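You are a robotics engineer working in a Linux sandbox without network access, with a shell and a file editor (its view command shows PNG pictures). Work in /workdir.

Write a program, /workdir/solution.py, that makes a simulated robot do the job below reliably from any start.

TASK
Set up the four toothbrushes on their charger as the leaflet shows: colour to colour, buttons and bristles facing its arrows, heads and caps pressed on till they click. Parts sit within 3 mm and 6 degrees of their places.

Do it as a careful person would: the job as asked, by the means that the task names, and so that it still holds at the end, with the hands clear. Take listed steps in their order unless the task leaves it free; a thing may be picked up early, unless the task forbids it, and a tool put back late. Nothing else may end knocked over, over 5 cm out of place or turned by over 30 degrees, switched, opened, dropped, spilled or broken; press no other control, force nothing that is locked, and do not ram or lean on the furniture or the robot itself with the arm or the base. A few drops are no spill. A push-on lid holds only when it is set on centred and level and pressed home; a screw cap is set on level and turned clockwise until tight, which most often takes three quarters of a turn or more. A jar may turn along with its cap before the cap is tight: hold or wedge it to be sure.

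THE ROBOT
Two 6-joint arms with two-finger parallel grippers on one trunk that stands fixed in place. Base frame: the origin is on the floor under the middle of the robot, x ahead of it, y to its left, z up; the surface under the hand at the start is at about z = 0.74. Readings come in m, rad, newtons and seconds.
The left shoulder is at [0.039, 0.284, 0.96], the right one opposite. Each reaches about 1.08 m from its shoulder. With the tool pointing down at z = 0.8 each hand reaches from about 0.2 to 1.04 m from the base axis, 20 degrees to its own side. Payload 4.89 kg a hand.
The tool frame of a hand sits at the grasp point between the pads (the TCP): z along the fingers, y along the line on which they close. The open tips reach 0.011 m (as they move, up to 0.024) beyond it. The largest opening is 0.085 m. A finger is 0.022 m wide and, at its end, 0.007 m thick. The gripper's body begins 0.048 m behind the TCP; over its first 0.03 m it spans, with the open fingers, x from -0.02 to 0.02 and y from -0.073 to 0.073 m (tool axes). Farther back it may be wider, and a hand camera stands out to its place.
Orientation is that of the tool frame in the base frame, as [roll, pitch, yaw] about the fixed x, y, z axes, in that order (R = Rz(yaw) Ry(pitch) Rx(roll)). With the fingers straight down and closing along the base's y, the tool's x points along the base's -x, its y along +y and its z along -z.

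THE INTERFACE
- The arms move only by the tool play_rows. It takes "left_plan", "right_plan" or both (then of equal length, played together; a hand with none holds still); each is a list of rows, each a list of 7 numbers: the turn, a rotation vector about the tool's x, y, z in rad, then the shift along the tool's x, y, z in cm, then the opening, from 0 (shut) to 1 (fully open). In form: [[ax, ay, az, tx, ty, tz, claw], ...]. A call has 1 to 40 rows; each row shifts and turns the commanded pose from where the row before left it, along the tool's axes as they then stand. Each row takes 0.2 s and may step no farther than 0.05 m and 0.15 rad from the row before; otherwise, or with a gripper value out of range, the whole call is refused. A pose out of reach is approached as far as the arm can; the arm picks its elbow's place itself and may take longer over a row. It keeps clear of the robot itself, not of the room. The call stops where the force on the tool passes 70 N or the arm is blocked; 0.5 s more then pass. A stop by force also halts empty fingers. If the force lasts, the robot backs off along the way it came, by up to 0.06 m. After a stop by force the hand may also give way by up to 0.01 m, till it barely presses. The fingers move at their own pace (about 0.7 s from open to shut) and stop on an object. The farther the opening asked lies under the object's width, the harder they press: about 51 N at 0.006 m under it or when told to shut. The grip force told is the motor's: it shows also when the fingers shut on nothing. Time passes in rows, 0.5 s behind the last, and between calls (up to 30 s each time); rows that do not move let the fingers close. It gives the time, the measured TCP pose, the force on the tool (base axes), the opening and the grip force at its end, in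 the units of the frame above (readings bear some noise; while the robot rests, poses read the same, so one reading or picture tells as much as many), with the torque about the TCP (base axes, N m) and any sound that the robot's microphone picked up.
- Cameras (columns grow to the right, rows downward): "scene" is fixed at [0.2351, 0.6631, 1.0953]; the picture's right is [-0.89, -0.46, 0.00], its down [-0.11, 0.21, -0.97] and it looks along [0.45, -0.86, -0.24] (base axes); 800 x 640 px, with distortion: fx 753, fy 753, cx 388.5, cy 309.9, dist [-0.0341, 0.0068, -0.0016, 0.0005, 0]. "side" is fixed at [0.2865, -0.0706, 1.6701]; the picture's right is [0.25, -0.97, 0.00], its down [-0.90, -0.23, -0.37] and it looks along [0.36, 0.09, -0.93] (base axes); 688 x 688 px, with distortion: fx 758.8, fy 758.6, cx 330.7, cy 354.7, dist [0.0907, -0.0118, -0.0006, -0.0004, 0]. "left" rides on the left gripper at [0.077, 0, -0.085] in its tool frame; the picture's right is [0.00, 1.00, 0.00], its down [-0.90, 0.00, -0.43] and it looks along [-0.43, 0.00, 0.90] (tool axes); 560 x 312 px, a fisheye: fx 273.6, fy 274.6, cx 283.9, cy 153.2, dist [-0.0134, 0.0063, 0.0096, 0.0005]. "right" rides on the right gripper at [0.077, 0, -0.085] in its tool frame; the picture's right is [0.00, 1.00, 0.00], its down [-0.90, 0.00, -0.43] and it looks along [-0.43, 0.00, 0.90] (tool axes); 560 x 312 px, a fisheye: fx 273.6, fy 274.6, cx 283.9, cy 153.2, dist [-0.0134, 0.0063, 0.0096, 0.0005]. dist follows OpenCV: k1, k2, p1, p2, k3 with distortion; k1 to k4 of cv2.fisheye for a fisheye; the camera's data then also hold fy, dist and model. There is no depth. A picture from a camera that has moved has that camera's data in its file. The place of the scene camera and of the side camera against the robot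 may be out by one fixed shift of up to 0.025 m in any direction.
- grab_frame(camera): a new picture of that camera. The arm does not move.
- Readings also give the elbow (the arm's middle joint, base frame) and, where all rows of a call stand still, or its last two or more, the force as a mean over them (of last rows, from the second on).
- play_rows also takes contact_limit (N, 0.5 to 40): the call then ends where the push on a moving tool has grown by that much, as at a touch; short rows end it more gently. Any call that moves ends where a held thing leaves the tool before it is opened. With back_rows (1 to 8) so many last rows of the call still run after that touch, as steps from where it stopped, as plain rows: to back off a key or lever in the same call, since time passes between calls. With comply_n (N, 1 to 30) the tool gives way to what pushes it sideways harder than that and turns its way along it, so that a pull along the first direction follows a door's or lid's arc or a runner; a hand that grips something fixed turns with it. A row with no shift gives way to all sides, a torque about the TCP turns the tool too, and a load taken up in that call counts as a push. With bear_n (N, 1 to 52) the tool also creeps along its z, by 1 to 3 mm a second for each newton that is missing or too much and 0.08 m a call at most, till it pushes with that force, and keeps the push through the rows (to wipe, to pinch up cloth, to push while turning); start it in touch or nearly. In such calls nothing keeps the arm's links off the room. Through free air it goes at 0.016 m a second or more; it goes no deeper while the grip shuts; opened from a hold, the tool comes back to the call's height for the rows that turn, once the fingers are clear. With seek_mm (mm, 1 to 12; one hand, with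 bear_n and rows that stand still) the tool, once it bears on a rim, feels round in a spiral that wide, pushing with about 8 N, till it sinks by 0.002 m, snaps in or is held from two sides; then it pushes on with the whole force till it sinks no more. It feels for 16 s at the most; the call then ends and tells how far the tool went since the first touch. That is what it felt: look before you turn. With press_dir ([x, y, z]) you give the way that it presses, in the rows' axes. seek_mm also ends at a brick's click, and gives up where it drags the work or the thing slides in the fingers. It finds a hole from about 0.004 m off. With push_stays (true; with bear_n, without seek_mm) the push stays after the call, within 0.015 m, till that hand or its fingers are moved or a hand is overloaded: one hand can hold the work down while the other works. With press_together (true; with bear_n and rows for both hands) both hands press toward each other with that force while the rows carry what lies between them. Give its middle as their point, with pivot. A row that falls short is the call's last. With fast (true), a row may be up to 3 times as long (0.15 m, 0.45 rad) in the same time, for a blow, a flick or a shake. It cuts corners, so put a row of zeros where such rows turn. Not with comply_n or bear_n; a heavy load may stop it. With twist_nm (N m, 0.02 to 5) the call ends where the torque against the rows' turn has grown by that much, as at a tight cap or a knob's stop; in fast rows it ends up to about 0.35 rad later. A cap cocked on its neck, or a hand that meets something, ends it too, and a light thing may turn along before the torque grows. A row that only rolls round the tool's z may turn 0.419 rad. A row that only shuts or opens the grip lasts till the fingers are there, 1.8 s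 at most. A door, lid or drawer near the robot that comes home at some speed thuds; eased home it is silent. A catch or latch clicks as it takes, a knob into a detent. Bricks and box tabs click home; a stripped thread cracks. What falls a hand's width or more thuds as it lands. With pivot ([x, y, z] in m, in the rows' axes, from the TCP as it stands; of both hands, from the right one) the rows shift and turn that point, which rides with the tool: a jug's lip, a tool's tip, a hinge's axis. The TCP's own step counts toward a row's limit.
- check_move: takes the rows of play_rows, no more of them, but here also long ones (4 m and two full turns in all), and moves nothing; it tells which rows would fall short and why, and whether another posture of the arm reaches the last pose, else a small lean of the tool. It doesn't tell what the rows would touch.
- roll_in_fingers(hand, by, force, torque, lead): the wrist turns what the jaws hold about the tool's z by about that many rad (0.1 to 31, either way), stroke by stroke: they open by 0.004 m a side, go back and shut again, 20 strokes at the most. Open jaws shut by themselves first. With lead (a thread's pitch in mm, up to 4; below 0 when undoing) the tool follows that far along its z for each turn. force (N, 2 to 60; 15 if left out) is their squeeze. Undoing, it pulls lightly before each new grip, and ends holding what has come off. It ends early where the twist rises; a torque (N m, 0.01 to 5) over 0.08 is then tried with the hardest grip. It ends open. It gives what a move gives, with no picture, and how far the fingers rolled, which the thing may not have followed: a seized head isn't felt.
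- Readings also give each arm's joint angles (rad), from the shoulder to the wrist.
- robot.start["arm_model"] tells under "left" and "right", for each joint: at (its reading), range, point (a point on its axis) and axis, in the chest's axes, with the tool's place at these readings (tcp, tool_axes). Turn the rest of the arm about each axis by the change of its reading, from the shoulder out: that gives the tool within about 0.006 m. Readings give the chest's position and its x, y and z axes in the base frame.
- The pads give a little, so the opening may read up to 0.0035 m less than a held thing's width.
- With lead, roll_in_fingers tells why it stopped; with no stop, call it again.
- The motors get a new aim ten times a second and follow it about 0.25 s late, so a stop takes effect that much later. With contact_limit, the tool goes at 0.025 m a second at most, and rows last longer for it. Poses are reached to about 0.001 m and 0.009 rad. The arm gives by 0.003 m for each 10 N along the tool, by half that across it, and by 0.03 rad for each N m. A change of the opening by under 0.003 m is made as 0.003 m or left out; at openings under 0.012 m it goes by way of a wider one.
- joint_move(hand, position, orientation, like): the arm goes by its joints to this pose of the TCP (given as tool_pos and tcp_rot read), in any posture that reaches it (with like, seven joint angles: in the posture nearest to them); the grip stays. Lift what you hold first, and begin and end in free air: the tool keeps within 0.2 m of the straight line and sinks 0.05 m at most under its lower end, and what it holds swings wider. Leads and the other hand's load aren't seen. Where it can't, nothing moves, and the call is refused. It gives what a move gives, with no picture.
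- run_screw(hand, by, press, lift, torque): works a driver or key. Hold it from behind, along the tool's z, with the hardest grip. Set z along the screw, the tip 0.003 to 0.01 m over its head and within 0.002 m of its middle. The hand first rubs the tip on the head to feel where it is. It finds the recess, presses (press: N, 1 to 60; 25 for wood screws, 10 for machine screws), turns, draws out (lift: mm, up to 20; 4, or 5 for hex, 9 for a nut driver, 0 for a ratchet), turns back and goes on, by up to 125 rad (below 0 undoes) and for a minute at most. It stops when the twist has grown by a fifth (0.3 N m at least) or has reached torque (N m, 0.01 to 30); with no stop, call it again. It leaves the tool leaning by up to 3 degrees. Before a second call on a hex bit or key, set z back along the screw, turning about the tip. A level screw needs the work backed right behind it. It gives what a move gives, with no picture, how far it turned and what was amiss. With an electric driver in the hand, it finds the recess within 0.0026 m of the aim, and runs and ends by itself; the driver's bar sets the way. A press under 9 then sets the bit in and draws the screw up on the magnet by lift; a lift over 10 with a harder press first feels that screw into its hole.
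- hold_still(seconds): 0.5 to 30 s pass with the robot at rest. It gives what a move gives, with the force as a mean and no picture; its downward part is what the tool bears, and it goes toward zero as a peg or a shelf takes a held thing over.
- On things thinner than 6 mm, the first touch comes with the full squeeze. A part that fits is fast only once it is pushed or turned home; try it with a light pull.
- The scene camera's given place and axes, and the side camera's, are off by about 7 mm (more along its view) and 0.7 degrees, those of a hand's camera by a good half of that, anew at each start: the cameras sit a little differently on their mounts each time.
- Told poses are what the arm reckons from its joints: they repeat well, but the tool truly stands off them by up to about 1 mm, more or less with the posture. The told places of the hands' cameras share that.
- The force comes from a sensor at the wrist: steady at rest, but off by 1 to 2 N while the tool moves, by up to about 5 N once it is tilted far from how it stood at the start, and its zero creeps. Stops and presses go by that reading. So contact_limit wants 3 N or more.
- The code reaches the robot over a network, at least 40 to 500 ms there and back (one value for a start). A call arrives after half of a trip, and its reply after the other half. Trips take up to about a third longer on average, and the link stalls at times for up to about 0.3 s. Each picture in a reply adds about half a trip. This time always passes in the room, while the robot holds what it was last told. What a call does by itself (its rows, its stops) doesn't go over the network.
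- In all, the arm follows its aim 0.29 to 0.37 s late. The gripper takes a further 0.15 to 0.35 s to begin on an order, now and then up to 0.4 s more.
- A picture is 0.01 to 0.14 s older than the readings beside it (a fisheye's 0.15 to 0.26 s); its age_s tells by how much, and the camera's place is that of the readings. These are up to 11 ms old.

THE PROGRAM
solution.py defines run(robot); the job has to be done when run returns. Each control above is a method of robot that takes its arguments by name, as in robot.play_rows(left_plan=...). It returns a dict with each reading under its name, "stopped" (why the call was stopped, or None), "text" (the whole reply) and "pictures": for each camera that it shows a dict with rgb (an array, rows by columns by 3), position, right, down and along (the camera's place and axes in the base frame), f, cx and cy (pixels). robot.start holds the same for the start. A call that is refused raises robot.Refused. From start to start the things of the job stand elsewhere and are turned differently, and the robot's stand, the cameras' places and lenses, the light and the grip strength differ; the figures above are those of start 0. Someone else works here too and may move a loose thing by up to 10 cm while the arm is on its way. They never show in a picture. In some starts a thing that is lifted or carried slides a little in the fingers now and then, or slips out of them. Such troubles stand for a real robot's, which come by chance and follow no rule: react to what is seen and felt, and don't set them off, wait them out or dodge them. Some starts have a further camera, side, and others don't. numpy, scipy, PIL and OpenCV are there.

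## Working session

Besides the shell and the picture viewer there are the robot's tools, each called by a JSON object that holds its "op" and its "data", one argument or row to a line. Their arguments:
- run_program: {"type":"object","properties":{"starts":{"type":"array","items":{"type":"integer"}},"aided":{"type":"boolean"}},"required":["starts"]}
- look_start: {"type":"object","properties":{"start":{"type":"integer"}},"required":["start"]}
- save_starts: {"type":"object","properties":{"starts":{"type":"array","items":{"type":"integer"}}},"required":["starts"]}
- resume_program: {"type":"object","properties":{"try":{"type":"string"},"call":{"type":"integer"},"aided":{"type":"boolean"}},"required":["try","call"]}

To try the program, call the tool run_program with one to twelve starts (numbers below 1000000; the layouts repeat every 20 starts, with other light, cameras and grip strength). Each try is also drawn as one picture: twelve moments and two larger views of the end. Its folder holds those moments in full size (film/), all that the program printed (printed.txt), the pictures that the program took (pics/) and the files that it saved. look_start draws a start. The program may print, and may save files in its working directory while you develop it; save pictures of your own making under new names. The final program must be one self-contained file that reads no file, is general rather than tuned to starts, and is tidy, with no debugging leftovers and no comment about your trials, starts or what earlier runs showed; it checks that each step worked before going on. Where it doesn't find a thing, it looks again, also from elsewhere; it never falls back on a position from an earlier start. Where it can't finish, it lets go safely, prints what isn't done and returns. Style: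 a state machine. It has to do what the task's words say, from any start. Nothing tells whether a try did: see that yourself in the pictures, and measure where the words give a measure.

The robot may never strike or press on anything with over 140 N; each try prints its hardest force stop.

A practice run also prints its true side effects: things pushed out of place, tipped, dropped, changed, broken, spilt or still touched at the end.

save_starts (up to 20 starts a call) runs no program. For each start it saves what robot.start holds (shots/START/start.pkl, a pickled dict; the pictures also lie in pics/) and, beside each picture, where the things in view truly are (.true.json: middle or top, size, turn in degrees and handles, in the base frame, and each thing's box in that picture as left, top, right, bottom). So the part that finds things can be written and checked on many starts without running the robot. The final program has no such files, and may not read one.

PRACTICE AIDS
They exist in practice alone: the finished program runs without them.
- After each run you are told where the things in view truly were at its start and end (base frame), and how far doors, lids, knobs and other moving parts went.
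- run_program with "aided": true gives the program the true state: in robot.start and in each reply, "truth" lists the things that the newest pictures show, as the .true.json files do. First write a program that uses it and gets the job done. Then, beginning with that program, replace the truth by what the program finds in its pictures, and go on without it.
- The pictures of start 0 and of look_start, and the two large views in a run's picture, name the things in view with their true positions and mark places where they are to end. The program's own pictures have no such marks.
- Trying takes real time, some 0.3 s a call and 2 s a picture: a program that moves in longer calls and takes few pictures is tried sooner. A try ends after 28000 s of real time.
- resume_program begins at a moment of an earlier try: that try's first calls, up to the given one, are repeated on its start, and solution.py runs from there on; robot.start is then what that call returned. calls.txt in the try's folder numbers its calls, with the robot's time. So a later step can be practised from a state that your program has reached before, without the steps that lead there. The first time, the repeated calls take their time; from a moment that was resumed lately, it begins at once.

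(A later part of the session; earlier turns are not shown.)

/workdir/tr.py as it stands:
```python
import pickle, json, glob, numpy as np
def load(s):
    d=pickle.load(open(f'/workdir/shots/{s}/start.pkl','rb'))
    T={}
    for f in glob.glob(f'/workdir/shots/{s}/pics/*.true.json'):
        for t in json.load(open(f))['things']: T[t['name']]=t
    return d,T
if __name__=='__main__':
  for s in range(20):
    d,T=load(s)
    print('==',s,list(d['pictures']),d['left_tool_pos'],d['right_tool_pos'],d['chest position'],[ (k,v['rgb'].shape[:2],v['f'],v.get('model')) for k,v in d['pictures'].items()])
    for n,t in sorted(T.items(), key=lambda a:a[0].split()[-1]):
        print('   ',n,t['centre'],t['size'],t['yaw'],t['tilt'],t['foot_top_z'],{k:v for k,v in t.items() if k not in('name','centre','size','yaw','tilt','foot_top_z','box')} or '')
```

View /workdir/pics/a.png

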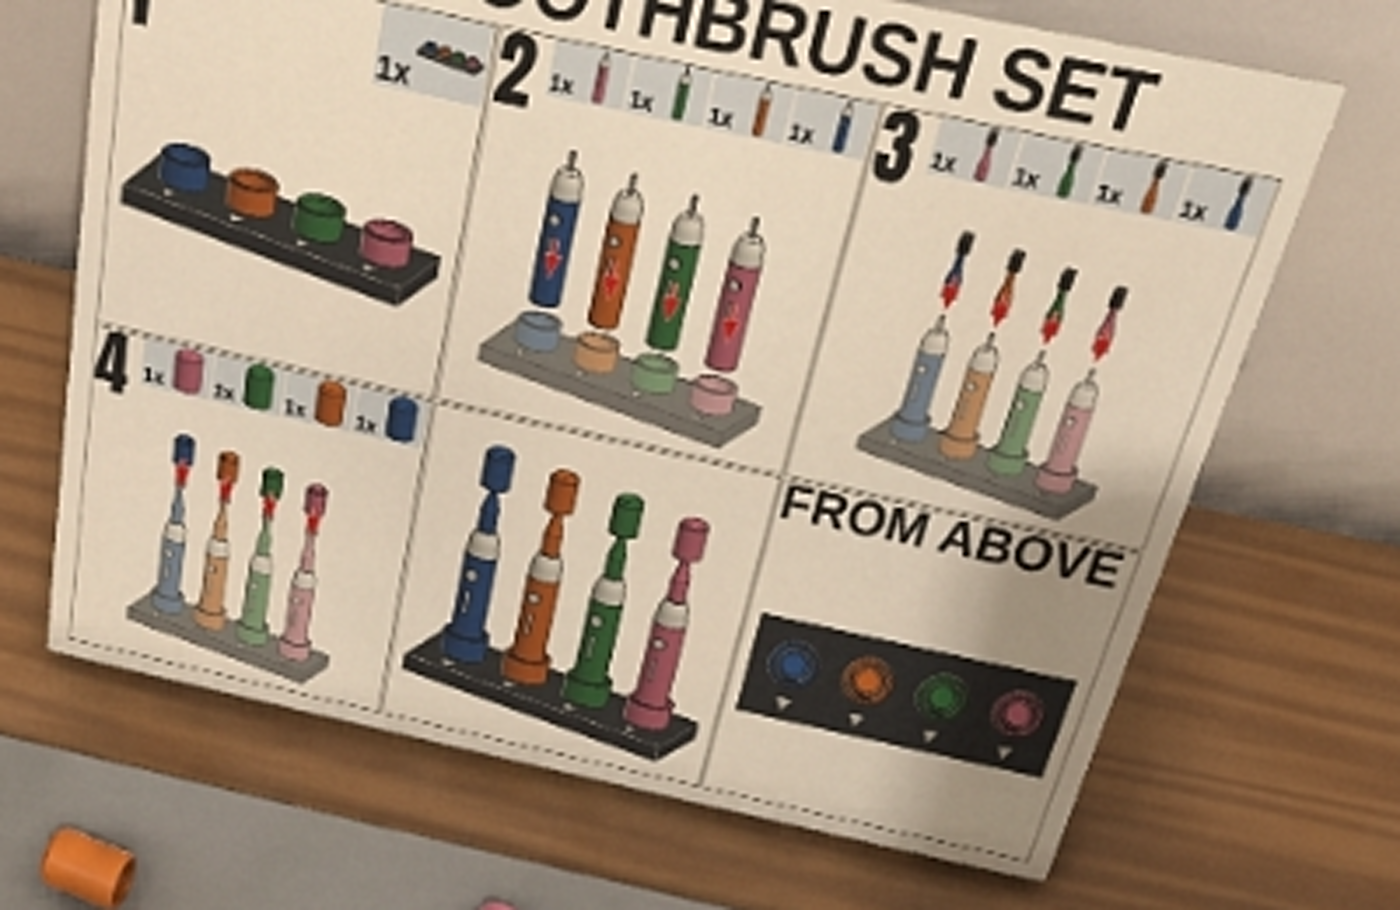

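View /workdir/pics/b.png

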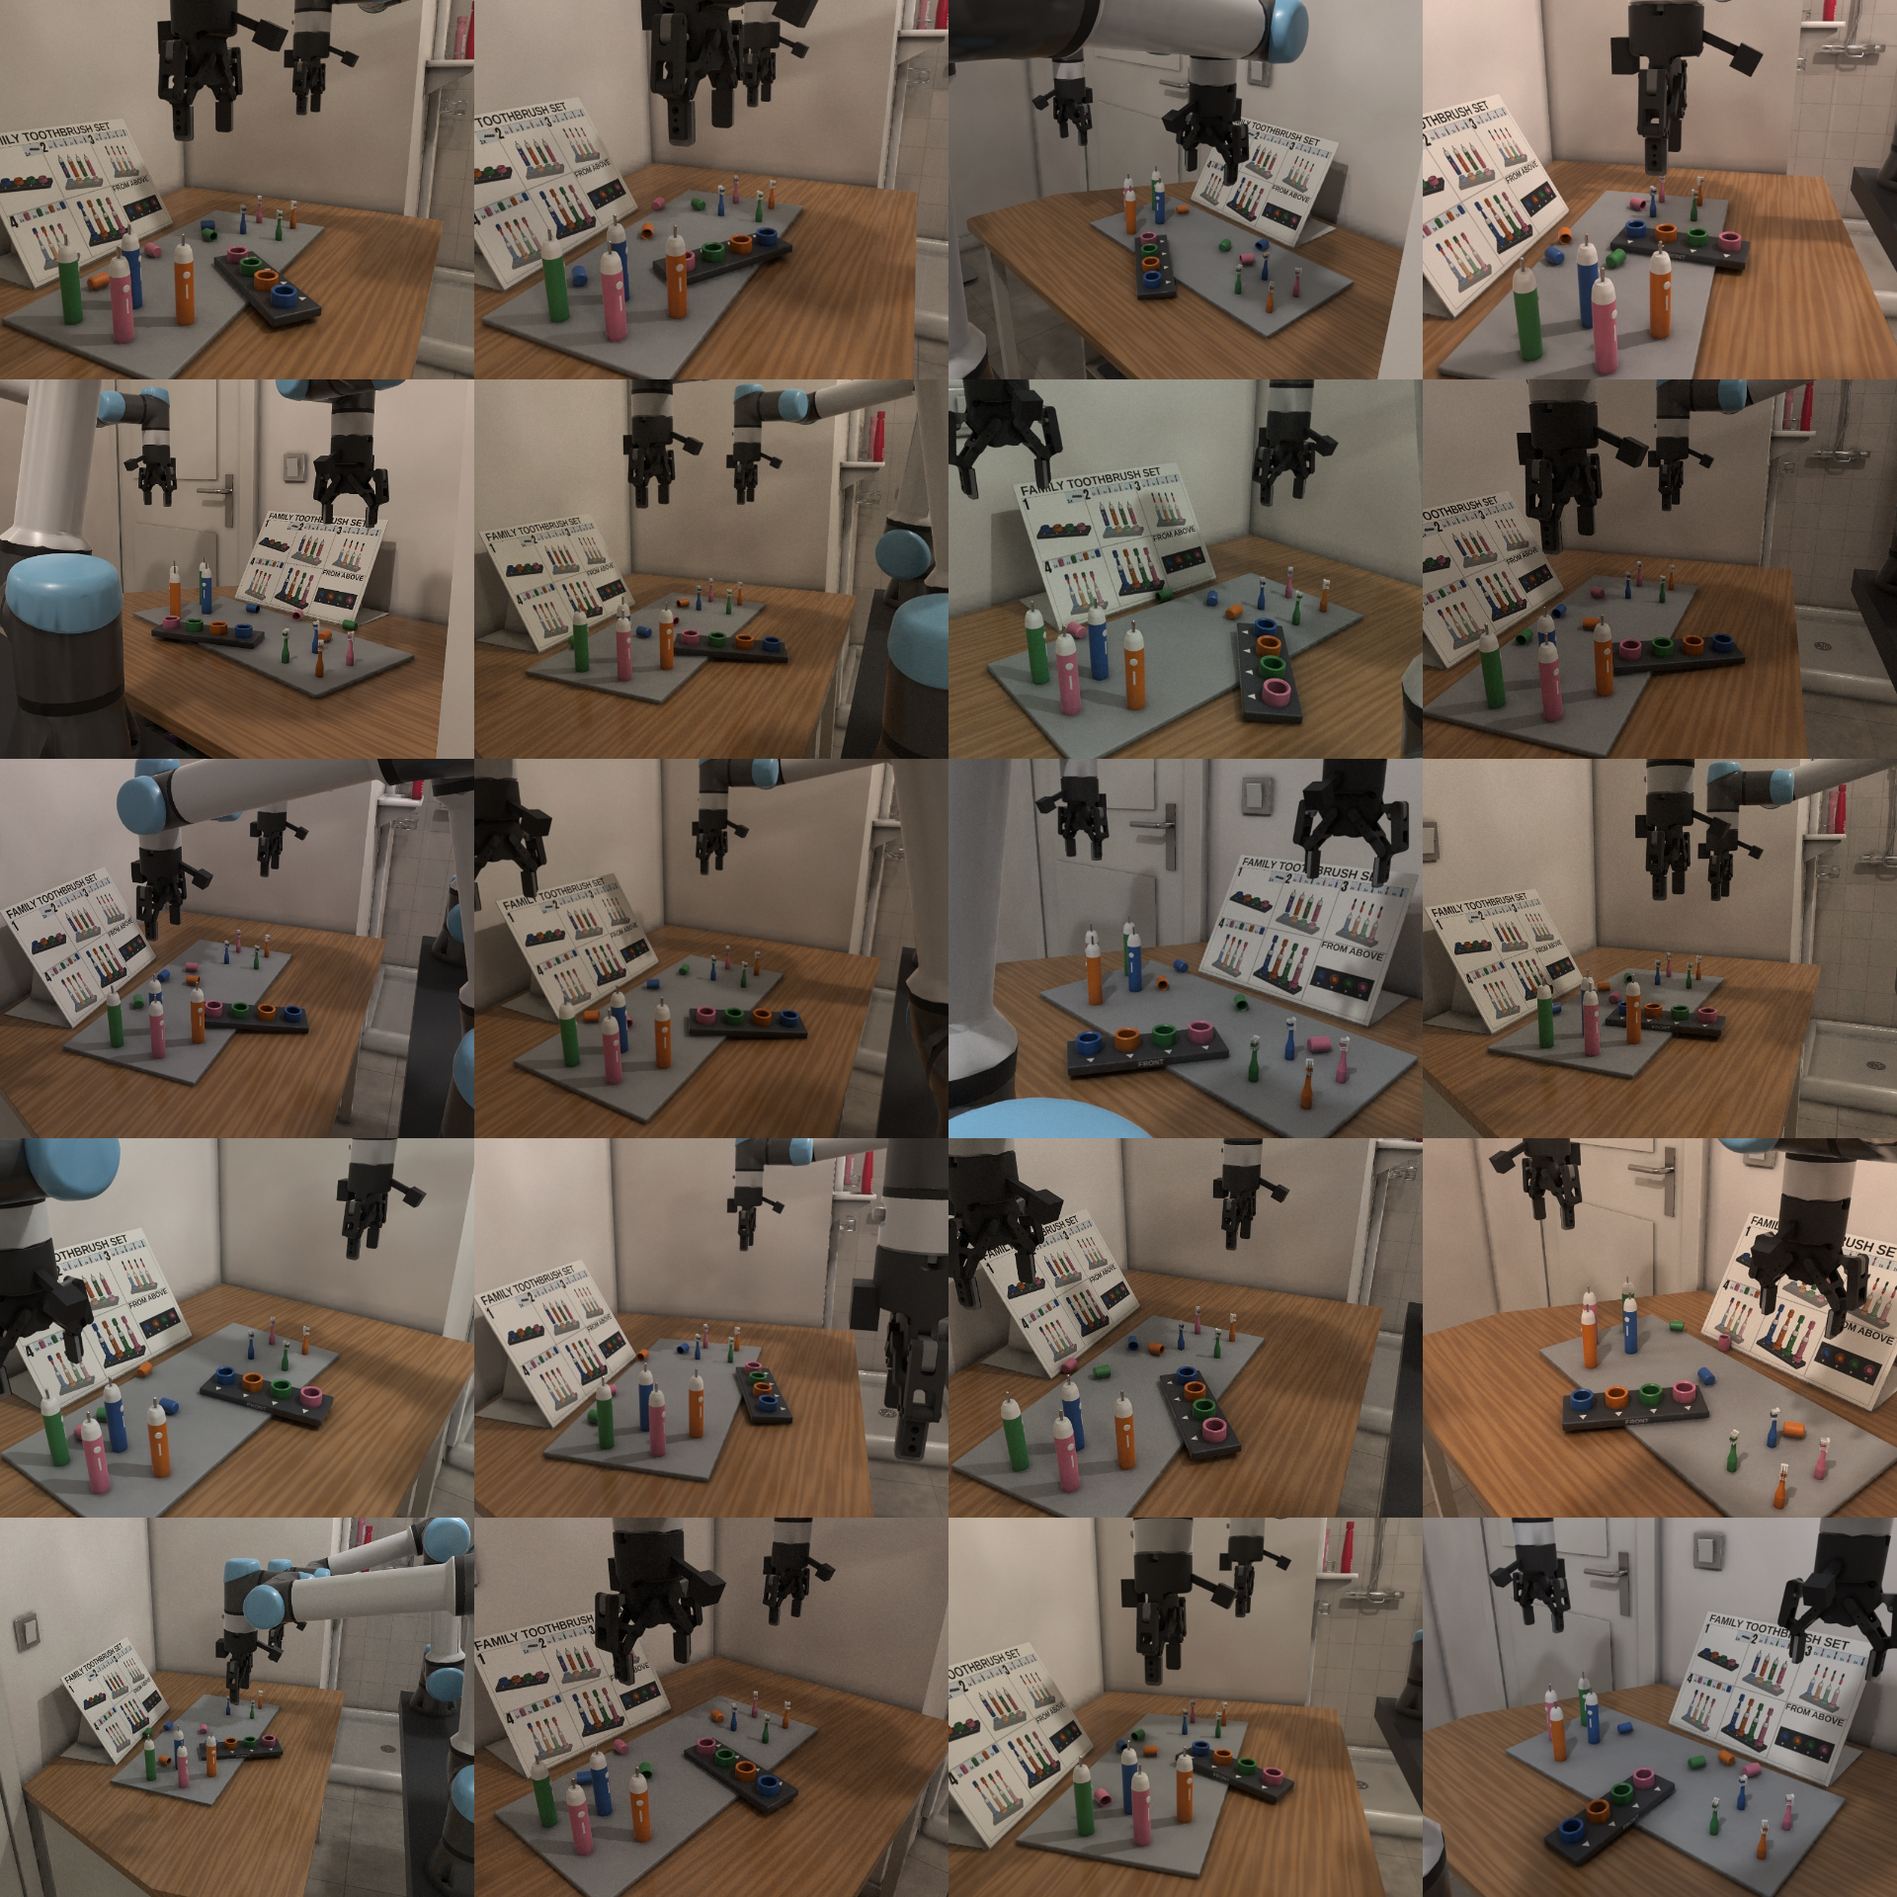

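```bash
cd /workdir; python3 -c "
from tr import *
for s in range(20):
    d,T=load(s)
    f=lambda n:(lambda t: (t['centre'],t.get('yaw'),t.get('tilt')) if t else None)(T.get(n))
    print(s,'side' in d['pictures'],'board',f('toothbrush board'),'chg',f('family charger'))
    print('     caps',[f(c+' brush cap') for c in ('blue','orange','green','pink')])
    o=[t for n,t in T.items() if 'brush' not in n and 'charger' not in n or 'size' not in t]
    if o: print('     other',o)
"
```

```text
0 True board ([0.686, -0.035, 0.751], -90.0, 0) chg ([0.533, 0.009, 0.769], -39.0, 0)
     caps [([0.771, -0.209, 0.762], 37.0, 89), ([0.784, 0.145, 0.762], -100.0, 89), ([0.733, -0.152, 0.762], 158.0, 89), ([0.789, -0.018, 0.762], -20.0, 89)]
1 True board ([0.733, -0.161, 0.751], -91.0, 0) chg ([0.637, -0.146, 0.769], 56.0, 0)
     caps [([0.827, 0.024, 0.762], -46.0, 89), ([0.823, -0.183, 0.762], 119.0, 89), ([0.795, -0.37, 0.762], -33.0, 89), ([0.883, -0.332, 0.762], -1.0, 89)]
2 True board None chg ([0.616, 0.078, 0.768], 54.0, 5)
     caps [([0.89, -0.031, 0.762], -173.0, 89), ([0.879, 0.267, 0.762], -20.0, 89), ([0.812, 0.028, 0.762], 22.0, 89), ([0.803, -0.056, 0.762], 150.0, 89)]
3 True board ([0.634, -0.047, 0.751], -91.0, 0) chg ([0.548, -0.096, 0.769], 174.0, 0)
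     caps [([0.759, -0.003, 0.762], -37.0, 89), ([0.773, -0.084, 0.762], 115.0, 89), ([0.651, -0.016, 0.762], -108.0, 89), ([0.675, -0.276, 0.762], 154.0, 89)]
4 True board ([0.673, -0.121, 0.751], -95.0, 0) chg ([0.557, -0.077, 0.769], 116.0, 0)
     caps [([0.784, -0.001, 0.762], -76.0, 89), ([0.733, -0.277, 0.762], 14.0, 89), ([0.873, -0.254, 0.752], -178.0, 90), ([0.824, -0.127, 0.762], -169.0, 90)]
5 True board ([0.628, -0.126, 0.751], -92.0, 0) chg ([0.445, -0.062, 0.767], 17.0, 4)
     caps [([0.663, -0.069, 0.762], -16.0, 89), ([0.673, -0.326, 0.762], 57.0, 89), ([0.775, 0.049, 0.762], 159.0, 89), ([0.639, -0.174, 0.762], 159.0, 89)]
6 True board ([0.64, 0.05, 0.751], -90.0, 0) chg ([0.478, 0.033, 0.769], 136.0, 5)
     caps [([0.723, -0.079, 0.762], -46.0, 89), ([0.649, -0.068, 0.762], -76.0, 89), ([0.82, -0.025, 0.752], -4.0, 89), ([0.782, 0.212, 0.762], 0.0, 89)]
     other [{'name': 'entrance handle', 'centre': [0.987, 0.595, 1.06], 'handles': [[0.98, 0.63, 1.06]], 'moves': 'turns', 'axis': [-1.0, 0.0, 0.0], 'pivot': [1.02, 0.555, 1.06], 'now': -0.0, 'shut_open': [0.0, 35.0], 'box': [437, 359, 474, 382]}]
7 True board ([0.733, -0.1, 0.751], -91.0, 0) chg ([0.549, -0.044, 0.767], 29.0, 4)
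     caps [([0.848, -0.146, 0.762], 94.0, 89), ([0.751, -0.106, 0.762], 8.0, 89), ([0.856, -0.013, 0.762], 95.0, 89), ([0.808, -0.276, 0.762], -26.0, 89)]
8 True board ([0.68, -0.048, 0.751], -91.0, 0) chg ([0.505, 0.027, 0.768], 20.0, 4)
     caps [([0.793, -0.076, 0.762], -89.0, 89), ([0.709, -0.084, 0.762], -171.0, 89), ([0.78, 0.071, 0.762], -53.0, 89), ([0.746, -0.155, 0.762], 11.0, 89)]
9 True board ([0.625, 0.031, 0.751], -92.0, 0) chg ([0.447, 0.029, 0.768], 29.0, 4)
     caps [([0.733, -0.039, 0.762], 31.0, 89), ([0.759, 0.169, 0.762], -146.0, 89), ([0.709, -0.159, 0.762], -77.0, 89), ([0.681, 0.152, 0.762], 149.0, 89)]
     other [{'name': 'entrance handle', 'centre': [0.987, 0.545, 1.06], 'handles': [[0.98, 0.58, 1.06]], 'moves': 'turns', 'axis': [-1.0, 0.0, 0.0], 'pivot': [1.02, 0.505, 1.06], 'now': -0.0, 'shut_open': [0.0, 35.0], 'box': [421, 360, 443, 378]}]
10 True board ([0.63, 0.015, 0.751], -92.0, 0) chg ([0.474, -0.005, 0.769], -33.0, 0)
     caps [([0.791, 0.229, 0.762], -2.0, 89), ([0.686, 0.183, 0.762], -128.0, 89), ([0.722, -0.001, 0.762], -134.0, 89), ([0.677, -0.195, 0.762], -37.0, 89)]
     other [{'name': 'entrance handle', 'centre': [0.987, 0.545, 1.06], 'handles': [[0.98, 0.58, 1.06]], 'moves': 'turns', 'axis': [-1.0, 0.0, 0.0], 'pivot': [1.02, 0.505, 1.06], 'now': -0.0, 'shut_open': [0.0, 35.0]}]
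11 True board ([0.78, -0.116, 0.751], -90.0, 0) chg ([0.655, -0.03, 0.769], -174.0, 0)
     caps [([0.919, 0.0, 0.762], 65.0, 89), ([0.891, -0.199, 0.762], -144.0, 89), ([0.862, -0.3, 0.762], 128.0, 89), ([0.824, -0.128, 0.762], -80.0, 89)]
12 True board ([0.74, -0.1, 0.751], -90.0, 0) chg ([0.622, -0.169, 0.769], -170.0, 0)
     caps [([0.746, -0.028, 0.762], 6.0, 89), ([0.885, -0.095, 0.762], -72.0, 89), ([0.82, 0.059, 0.762], 30.0, 89), ([0.807, 0.119, 0.762], -167.0, 89)]
13 True board ([0.79, 0.0, 0.751], -90.0, 0) chg ([0.593, -0.015, 0.766], -71.0, 5)
     caps [([0.841, -0.227, 0.762], 75.0, 89), ([0.931, -0.15, 0.762], 88.0, 89), ([0.898, 0.2, 0.762], 161.0, 89), ([0.926, 0.078, 0.762], 30.0, 89)]
14 True board ([0.633, 0.021, 0.751], -92.0, 0) chg ([0.495, 0.05, 0.769], 129.0, 0)
     caps [([0.731, -0.13, 0.762], 123.0, 89), ([0.67, -0.127, 0.762], 176.0, 89), ([0.726, 0.011, 0.762], -132.0, 89), ([0.814, 0.005, 0.752], 6.0, 89)]
     other [{'name': 'entrance handle', 'centre': [0.987, 0.495, 1.06], 'handles': [[0.98, 0.53, 1.06]], 'moves': 'turns', 'axis': [-1.0, 0.0, 0.0], 'pivot': [1.02, 0.455, 1.06], 'now': -0.0, 'shut_open': [0.0, 35.0], 'box': [398, 368, 428, 385]}]
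15 True board ([0.673, -0.037, 0.751], -95.0, 0) chg ([0.556, -0.008, 0.769], -34.0, 0)
     caps [([0.719, -0.029, 0.762], 68.0, 89), ([0.704, -0.236, 0.762], 123.0, 89), ([0.833, 0.169, 0.762], -45.0, 89), ([0.859, 0.046, 0.756], -26.0, 180)]
16 True board ([0.771, -0.084, 0.751], -95.0, 0) chg ([0.644, -0.03, 0.769], -156.0, 0)
     caps [([0.916, -0.105, 0.762], -91.0, 89), ([0.842, 0.104, 0.762], 165.0, 89), ([0.971, -0.057, 0.752], -180.0, 90), ([0.795, -0.117, 0.762], -71.0, 89)]
17 True board ([0.686, 0.014, 0.751], -89.0, 0) chg ([0.571, -0.032, 0.769], -10.0, 0)
     caps [([0.782, 0.182, 0.762], 52.0, 89), ([0.749, -0.19, 0.762], -26.0, 89), ([0.71, 0.089, 0.762], 143.0, 89), ([0.82, 0.063, 0.762], -15.0, 89)]
18 True board ([0.685, -0.033, 0.751], -90.0, 0) chg ([0.529, -0.027, 0.769], 157.0, 4)
     caps [([0.805, -0.08, 0.762], 135.0, 89), ([0.731, -0.071, 0.762], -161.0, 89), ([0.793, -0.158, 0.762], 71.0, 89), ([0.748, 0.155, 0.762], 137.0, 89)]
19 True board ([0.685, -0.112, 0.751], -90.0, 0) chg ([0.52, -0.138, 0.768], -1.0, 4)
     caps [([0.764, 0.065, 0.762], -20.0, 89), ([0.804, -0.197, 0.762], 73.0, 89), ([0.749, -0.157, 0.762], -21.0, 89), ([0.796, -0.261, 0.762], -23.0, 89)]
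```

```bash
cd /workdir; python3 -c "
import cv2,numpy as np,os
ims=[cv2.resize(cv2.imread(f'shots/{s}/pics/000_side.png'),(400,400),interpolation=cv2.INTER_AREA) if os.path.exists(f'shots/{s}/pics/000_side.png') else np.zeros((400,400,3),np.uint8) for s in range(20)]
cv2.imwrite('pics/b.png',np.vstack([np.hstack(ims[i*5:i*5+5]) for i in range(4)]))
"
```

```text
(no output)
```

View /workdir/pics/b.png

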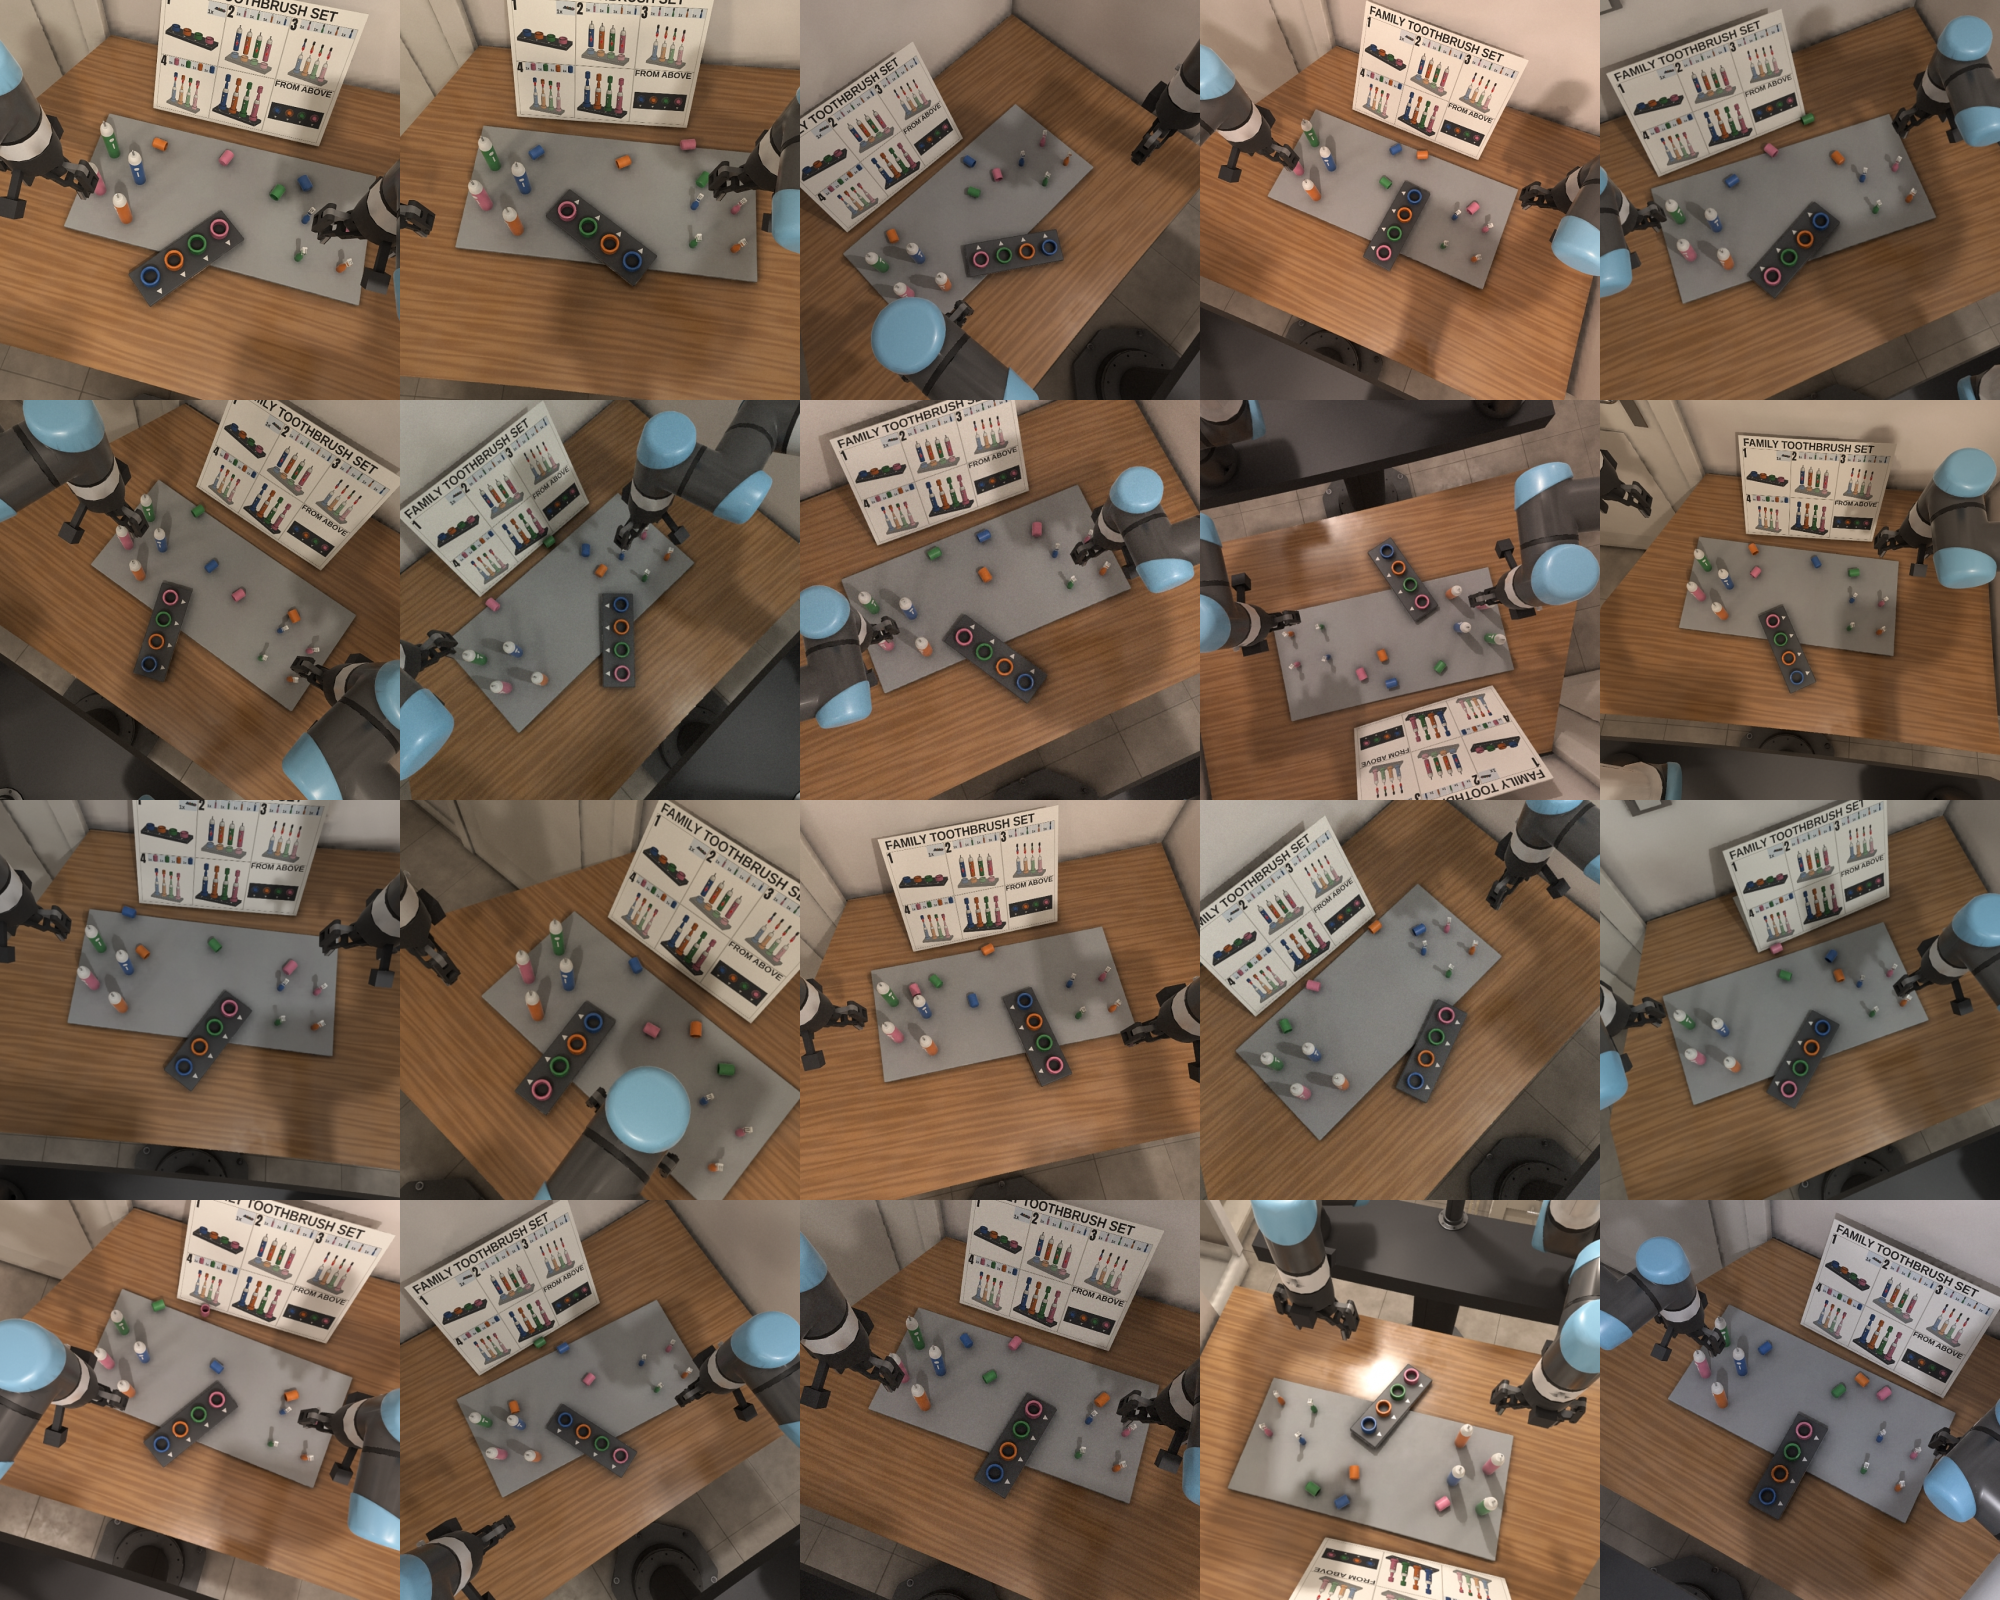

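{"op": "save_starts", "data": {
  "starts": [20,21,24,26,35,36,40,55,115,216,1014,1012,5003,70009]
}}

```text
shots/20: start.pkl, pics/000_scene.true.json, pics/000_right.true.json, pics/000_left.true.json, pics/000_side.true.json
shots/21: start.pkl, pics/000_scene.true.json, pics/000_right.true.json, pics/000_left.true.json, pics/000_side.true.json
shots/24: start.pkl, pics/000_scene.true.json, pics/000_right.true.json, pics/000_left.true.json, pics/000_side.true.json
shots/26: start.pkl, pics/000_scene.true.json, pics/000_right.true.json, pics/000_left.true.json, pics/000_side.true.json
shots/35: start.pkl, pics/000_scene.true.json, pics/000_right.true.json, pics/000_left.true.json, pics/000_side.true.json
shots/36: start.pkl, pics/000_scene.true.json, pics/000_right.true.json, pics/000_left.true.json, pics/000_side.true.json
shots/40: start.pkl, pics/000_scene.true.json, pics/000_right.true.json, pics/000_left.true.json, pics/000_side.true.json
shots/55: start.pkl, pics/000_scene.true.json, pics/000_right.true.json, pics/000_left.true.json, pics/000_side.true.json
shots/115: start.pkl, pics/000_scene.true.json, pics/000_right.true.json, pics/000_left.true.json, pics/000_side.true.json
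shots/216: start.pkl, pics/000_scene.true.json, pics/000_right.true.json, pics/000_left.true.json, pics/000_side.true.json
shots/1014: start.pkl, pics/000_scene.true.json, pics/000_right.true.json, pics/000_left.true.json, pics/000_side.true.json
shots/1012: start.pkl, pics/000_scene.true.json, pics/000_right.true.json, pics/000_left.true.json, pics/000_side.true.json
shots/5003: start.pkl, pics/000_scene.true.json, pics/000_right.true.json, pics/000_left.true.json, pics/000_side.true.json
shots/70009: start.pkl, pics/000_scene.true.json, pics/000_right.true.json, pics/000_left.true.json, pics/000_side.true.json
```

```bash
cd /workdir; python3 -c "
from tr import *
for s in [0,20,40,1,21,4,24,6,26,15,35,55,115,16,36,216,1014,1012,5003,70009]:
    d,T=load(s)
    f=lambda n:(lambda t: (t['centre'],t.get('yaw'),t.get('tilt')) if t else None)(T.get(n))
    print(s,'side' in d['pictures'],'chg',f('family charger'),f('pink brush cap'),[(d['pictures'][h]['f'],d['pictures'][h]['cx'],d['pictures'][h]['rgb'].shape[0]) for h in ('left',)],d['left_tool_pos'])
"
cat > lib0.py <<'E'
import numpy as np, cv2, pickle, time
from scipy.spatial.transform import Rotation as Rot
def pose(R,p):
    T=np.eye(4);T[:3,:3]=R;T[:3,3]=p;return T
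def rv(v): return Rot.from_rotvec(v).as_matrix()
def Rz(a): return rv([0,0,a])
def Ry(a): return rv([0,a,0])
def Rx(a): return rv([a,0,0])
DOWN=np.diag([-1.,1,-1])
D=np.radians
def down(yaw=0,pitch=0):
    "yaw 0: camera toward the robot; pitch>0: fingers point forward"
    return Rz(yaw)@Ry(-pitch)@DOWN
class Bot:
    def __init__(s,robot):
        s.r=robot;s.last=robot.start;s.claw={h:min(1,robot.start[h+'_gripper_width']/0.085) for h in('left','right')};s.log=[];s.truth={}
        s.upd(robot.start)
    def upd(s,r):
        if 'left_tool_pos' in r: s.last=r
        tr=r.get('truth')
        if tr:
            for t in (tr['things'] if isinstance(tr,dict) else tr): s.truth[t['name']]=t
        return r
    def T(s,h): return pose(Rot.from_euler('xyz',s.last[h+'_tcp_rot']).as_matrix(),s.last[h+'_tool_pos'])
    def rows(s,h,A,B,step=0.04,turn=0.14):
        w=Rot.from_matrix(A[:3,:3].T@B[:3,:3]).as_rotvec()
        n=max(1,int(np.ceil(np.linalg.norm(B[:3,3]-A[:3,3])/step)),int(np.ceil(np.linalg.norm(w)/turn)))
        out=[];P=A
        for i in range(1,n+1):
            Q=pose(A[:3,:3]@rv(w*i/n),A[:3,3]+(B[:3,3]-A[:3,3])*i/n)
            d=np.linalg.inv(P)@Q
            out.append([*map(float,w/n),*map(float,d[:3,3]*100),float(s.claw[h])]);P=Q
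        return out
    def play(s,h,rows,**k):
        for i in range(0,len(rows),40):
            r=s.upd(s.r.play_rows(**{h+'_plan':rows[i:i+40]},**k))
            if r['stopped']: print('STOP',r['stopped']);break
        return r
    def go(s,h,R,p,step=0.04,turn=0.14,**k):
        B=pose(R,p);t=time.time()
        r=s.play(h,s.rows(h,s.T(h),B,step,turn),**k)
        E=s.T(h)
        print(h,'go',np.round(p,4),'err mm',np.round((E[:3,3]-p)*1e3,1),'deg',np.round(np.degrees(Rot.from_matrix(E[:3,:3]@R.T).as_rotvec()),2),'F',r[h+'_ft_force'],'w',r[h+'_gripper_width'],'t',r['time_s'],'real %.1f'%(time.time()-t),s.extra(r))
        return r
    def extra(s,r):
        return {k:v for k,v in r.items() if k not in s.r.start and k not in('truth',)} or ''
    def grip(s,h,w):
        s.claw[h]=w/0.085
        r=s.play(h,[[0]*6+[s.claw[h]]]*2)
        print(h,'grip',w,r[h+'_gripper_width'],r[h+'_grip_force'],r[h+'_ft_force'],r['time_s'],s.extra(r));return r
    def snap(s,c,tag=''):
        t=time.time()
        r=s.upd(s.r.grab_frame(camera=c))
        s.log.append(dict(cam=c,tag=tag,pic=r['pictures'][c],left=s.T('left'),right=s.T('right'),truth=dict(s.truth),wl=s.last['left_gripper_width'],wr=s.last['right_gripper_width']))
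        print('snap',len(s.log)-1,c,tag,'real %.1f'%(time.time()-t))
        return r
    def save(s): pickle.dump(s.log,open('log.pkl','wb'))
    def c(s,n): return np.array(s.truth[n]['centre'])
E
cat lib0.py > solution.py; cat >> solution.py <<'E'
def run(robot):
    b=Bot(robot)
    try:
        H=b.c('orange toothbrush handle');C=b.c('family charger');G=b.c('green brush head')
        r=b.go('left',down(),[C[0],C[1],0.90]);print(r['text']);print(list(r),list(r['pictures']))
        r=b.snap('left','chg');print(r['text']);print(list(r))
        b.go('left',down(D(51)),[C[0],C[1],0.83]);b.snap('left','chg')
        b.go('left',down(D(51)),[C[0],C[1],0.93])
        b.go('left',down(D(-40)),[H[0],H[1],0.93]);b.snap('left','handle')
        b.go('left',down(D(-40)),[H[0],H[1],0.86]);b.snap('left','handle')
        b.grip('left',0.02);b.snap('left','held')
        b.go('left',down(D(-40)),[H[0],H[1],1.1]);b.snap('left','held')
        b.go('left',down(D(-62)),[0.37,0.41,1.07]);b.snap('scene','held');
        b.go('left',down(D(28)),[0.37,0.41,1.07]);b.snap('scene','held');
        b.go('left',down(D(-40)),[H[0],H[1],1.1])
        b.go('left',down(D(-40)),[H[0],H[1],0.87])
        r=b.go('left',down(D(-40)),[H[0],H[1],0.855],step=0.002,contact_limit=4);print(r['text'])
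        b.grip('left',0.06)
        b.go('left',down(D(-40)),[H[0],H[1],1.1])
        b.go('right',down(D(10)),[G[0],G[1],0.86]);b.snap('right','head')
        b.go('right',down(D(10)),[G[0],G[1],0.80]);b.snap('right','head')
        b.go('right',down(D(10)),[G[0],G[1],0.86])
        b.go('right',down(D(10)),[G[0],-0.45,1.05])
        b.go('left',down(D(10)),[G[0],G[1],1.0])
        b.go('left',down(D(10)),[G[0],G[1],0.815]);b.snap('left','head')
        b.grip('left',0.0);b.snap('left','head')
        b.go('left',down(D(10)),[G[0],G[1],0.85],step=0.005);b.snap('left','head')
        b.go('left',down(D(10)),[G[0],G[1],1.05])
        b.go('left',down(D(-62)),[0.32,0.51,1.08]);b.snap('scene','held');
        b.go('left',down(D(28)),[0.32,0.51,1.08]);b.snap('scene','held');
        print(robot.check_move(left_plan=[[0,0,0,0,0,0,0],[0,0,0,0,100,0,0]]))
        b.go('left',down(D(118)),[0.34,0.47,1.08]);b.snap('scene','held');
        b.go('left',down(D(118),D(80)),[0.34,0.47,1.06]);b.snap('scene','held');
    finally: b.save()
E
```

```text
0 True chg ([0.533, 0.009, 0.769], -39.0, 0) ([0.789, -0.018, 0.762], -20.0, 89) [(273.6, 283.9, 312)] [0.5176, 0.2152, 1.0512]
20 True chg ([0.533, 0.009, 0.769], -39.0, 0) ([0.789, -0.018, 0.762], -20.0, 89) [(273.6, 283.9, 312)] [0.5858, 0.1743, 1.0251]
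40 True chg ([0.533, 0.009, 0.769], -39.0, 0) ([0.789, -0.018, 0.762], -20.0, 89) [(273.6, 283.9, 312)] [0.5415, 0.1446, 1.0523]
1 True chg ([0.637, -0.146, 0.769], 56.0, 0) ([0.883, -0.332, 0.762], -1.0, 89) [(273.6, 283.9, 312)] [0.5363, 0.1631, 1.0549]
21 True chg ([0.638, -0.145, 0.769], 56.0, 0) ([0.883, -0.332, 0.762], -1.0, 89) [(273.6, 283.9, 312)] [0.5529, 0.0891, 1.0842]
4 True chg ([0.557, -0.077, 0.769], 116.0, 0) ([0.824, -0.127, 0.762], -169.0, 90) [(273.6, 283.9, 312)] [0.6387, 0.227, 1.0457]
24 True chg ([0.557, -0.077, 0.769], 116.0, 0) ([0.824, -0.126, 0.762], -169.0, 90) [(273.6, 283.9, 312)] [0.6003, 0.2346, 1.0795]
6 True chg ([0.478, 0.033, 0.769], 136.0, 5) ([0.782, 0.212, 0.762], 0.0, 89) [(273.6, 283.9, 312)] [0.647, 0.3613, 1.0774]
26 True chg ([0.478, 0.033, 0.769], 136.0, 5) ([0.782, 0.212, 0.762], 0.0, 89) [(273.6, 283.9, 312)] [0.6764, 0.3358, 1.0465]
15 True chg ([0.556, -0.008, 0.769], -34.0, 0) ([0.859, 0.046, 0.756], -26.0, 180) [(273.6, 283.9, 312)] [0.533, 0.1738, 1.0645]
35 True chg ([0.556, -0.007, 0.769], -34.0, 0) ([0.859, 0.046, 0.756], -26.0, 180) [(273.6, 283.9, 312)] [0.5578, 0.2427, 1.0786]
55 True chg ([0.556, -0.008, 0.769], -34.0, 0) ([0.859, 0.046, 0.756], -26.0, 180) [(273.6, 283.9, 312)] [0.5931, 0.3261, 1.0137]
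115 True chg ([0.556, -0.008, 0.769], -34.0, 0) ([0.859, 0.046, 0.756], -26.0, 180) [(273.6, 283.9, 312)] [0.5306, 0.1813, 1.0551]
16 True chg ([0.644, -0.03, 0.769], -156.0, 0) ([0.795, -0.117, 0.762], -71.0, 89) [(273.6, 283.9, 312)] [0.5773, 0.2437, 1.0716]
36 True chg ([0.644, -0.03, 0.769], -156.0, 0) ([0.795, -0.117, 0.762], -71.0, 89) [(273.6, 283.9, 312)] [0.5288, 0.1868, 1.0218]
216 True chg ([0.644, -0.029, 0.769], -156.0, 0) ([0.795, -0.117, 0.762], -71.0, 89) [(273.6, 283.9, 312)] [0.5956, 0.2181, 1.0392]
1014 True chg ([0.495, 0.05, 0.769], 129.0, 0) ([0.814, 0.005, 0.752], 6.0, 89) [(273.6, 283.9, 312)] [0.5345, 0.3007, 1.009]
1012 True chg ([0.622, -0.169, 0.769], -170.0, 0) ([0.807, 0.119, 0.762], -167.0, 89) [(273.6, 283.9, 312)] [0.5259, 0.1931, 1.06]
5003 True chg ([0.548, -0.096, 0.769], 174.0, 0) ([0.675, -0.276, 0.762], 154.0, 89) [(273.6, 283.9, 312)] [0.5449, 0.1326, 1.0266]
70009 True chg ([0.447, 0.029, 0.768], 29.0, 4) ([0.681, 0.152, 0.762], 149.0, 89) [(273.6, 283.9, 312)] [0.5198, 0.3368, 1.097]
```

{"op": "run_program", "data": {
  "starts": [0],
  "aided": true
}}

```text
start 0: the program ran to its end; ended at 71 s after 45 calls; force stops 0; side effects: brush green head is still touched; picture: runs/003_start0/film.png
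truly, at the start (base frame, m): family charger middle [0.533, 0.009, 0.769], turned -39.0 degrees; blue toothbrush handle middle [0.688, 0.165, 0.82], turned -65.0 degrees; orange toothbrush handle middle [0.588, 0.166, 0.82], turned -130.0 degrees; green toothbrush handle middle [0.738, 0.245, 0.82], turned -40.0 degrees; pink toothbrush handle middle [0.638, 0.246, 0.82], turned -105.0 degrees; blue brush head middle [0.684, -0.225, 0.785], turned -120.0 degrees; blue brush cap middle [0.771, -0.209, 0.762], turned 37.0 degrees; orange brush head middle [0.594, -0.314, 0.785], turned -55.0 degrees; orange brush cap middle [0.784, 0.145, 0.762], turned -100.0 degrees; green brush head middle [0.594, -0.224, 0.785], turned -80.0 degrees; green brush cap middle [0.733, -0.152, 0.762], turned 158.0 degrees; pink brush head middle [0.684, -0.315, 0.785], turned -140.0 degrees; pink brush cap middle [0.789, -0.018, 0.762], turned -20.0 degrees; toothbrush board middle [0.686, -0.035, 0.751], turned -90.0 degrees
truly, at the end (base frame, m): family charger middle [0.533, 0.009, 0.769], turned -39.0 degrees; blue toothbrush handle middle [0.688, 0.165, 0.82], turned -65.0 degrees; orange toothbrush handle middle [0.588, 0.166, 0.82], turned -130.0 degrees; green toothbrush handle middle [0.738, 0.245, 0.82], turned -40.0 degrees; pink toothbrush handle middle [0.638, 0.246, 0.82], turned -105.0 degrees; blue brush head middle [0.684, -0.225, 0.785], turned -120.0 degrees; blue brush cap middle [0.771, -0.209, 0.762], turned 37.0 degrees; orange brush head middle [0.594, -0.314, 0.785], turned -55.0 degrees; orange brush cap middle [0.784, 0.145, 0.762], turned -100.0 degrees; green brush head middle [0.326, 0.497, 1.055], turned 28.0 degrees; green brush cap middle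 [0.733, -0.152, 0.762], turned 158.0 degrees; pink brush head middle [0.684, -0.315, 0.785], turned -140.0 degrees; pink brush cap middle [0.789, -0.018, 0.762], turned -20.0 degrees
 'truth': [{'name': 'family charger', 'centre': [0.533, 0.009, 0.769], 'size': [0.25, 0.085, 0.038], 'yaw': -39.0, 'tilt': 0, 'foot_top_z': [0.75, 0.788]}, {'name': 'blue toothbrush handle', 'centre': [0.688, 0.165, 0.82], 'size': [0.028, 0.028, 0.14], 'yaw': -65.0, 'tilt': 0, 'foot_top_z': [0.75, 0.89]}, {'name': 'orange toothbrush handle', 'centre': [0.588, 0.166, 0.82], 'size': [0.028, 0.028, 0.14], 'yaw': -130.0, 'tilt': 0, 'foot_top_z': [0.75, 0.89]}, {'name': 'green toothbrush handle', 'centre': [0.738, 0.245, 0.82], 'size': [0.028, 0.028, 0.14], 'yaw': -40.0, 'tilt': 0, 'foot_top_z': [0.75, 0.89]}, {'name': 'pink toothbrush handle', 'centre': [0.638, 0.246, 0.82], 'size': [0.028, 0.028, 0.14], 'yaw': -105.0, 'tilt': 0, 'foot_top_z': [0.75, 0.89]}, {'name': 'blue brush head', 'centre': [0.684, -0.225, 0.785], 'size': [0.015, 0.015, 0.07], 'yaw': -120.0, 'tilt': 0, 'foot_top_z': [0.75, 0.82]}, {'name': 'blue brush cap', 'centre': [0.771, -0.209, 0.762], 'size': [0.024, 0.024, 0.032], 'yaw': 37.0, 'tilt': 89, 'foot_top_z': [0.75, 0.774]}, {'name': 'orange brush head', 'centre': [0.594, -0.314, 0.785], 'size': [0.015, 0.015, 0.07], 'yaw': -55.0, 'tilt': 0, 'foot_top_z': [0.75, 0.82]}, {'name': 'orange brush cap', 'centre': [0.784, 0.145, 0.762], 'size': [0.024, 0.024, 0.032], 'yaw': -100.0, 'tilt': 89, 'foot_top_z': [0.75, 0.774]}, {'name': 'green brush head', 'centre': [0.32, 0.51, 1.049], 'size': [0.015, 0.015, 0.07], 'yaw': -62.0, 'tilt': 0, 'foot_top_z': [1.014, 1.084]}, {'name': 'green brush cap', 'centre': [0.733, -0.152, 0.762], 'size': [0.024, 0.024, 0.032], 'yaw': 158.0, 'tilt':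 89, 'foot_top_z': [0.75, 0.774]}, {'name': 'pink brush head', 'centre': [0.684, -0.315, 0.785], 'size': [0.015, 0.015, 0.07], 'yaw': -140.0, 'tilt': 0, 'foot_top_z': [0.75, 0.82]}, {'name': 'pink brush cap', 'centre': [0.789, -0.018, 0.762], 'size': [0.024, 0.024, 0.032], 'yaw': -20.0, 'tilt': 89, 'foot_top_z': [0.75, 0.774]}], 'pictures': {}}
left go [0.34 0.47 1.08] err mm [-0.1 -0.5  0.7] deg [0.16 0.19 0.01] F [0.1, 0.5, -0.1] w 0.0095 t 67.2 real 3.2 {"left joints allow a turn about the tool's z of": [4.363, -1.571], 'the right forearm leant on something, up to 13 N': ''}
snap 15 scene held real 1.2
left go [0.34 0.47 1.06] err mm [ 0.2  0.5 -0.1] deg [ 0.23 -0.21 -0.29] F [0.2, -1.1, -0.8] w 0.0095 t 70.3 real 3.0 {"left joints allow a turn about the tool's z of": [5.934, -0.175], 'the right forearm leant on something, up to 14 N': ''}
snap 16 scene held real 1.1
```

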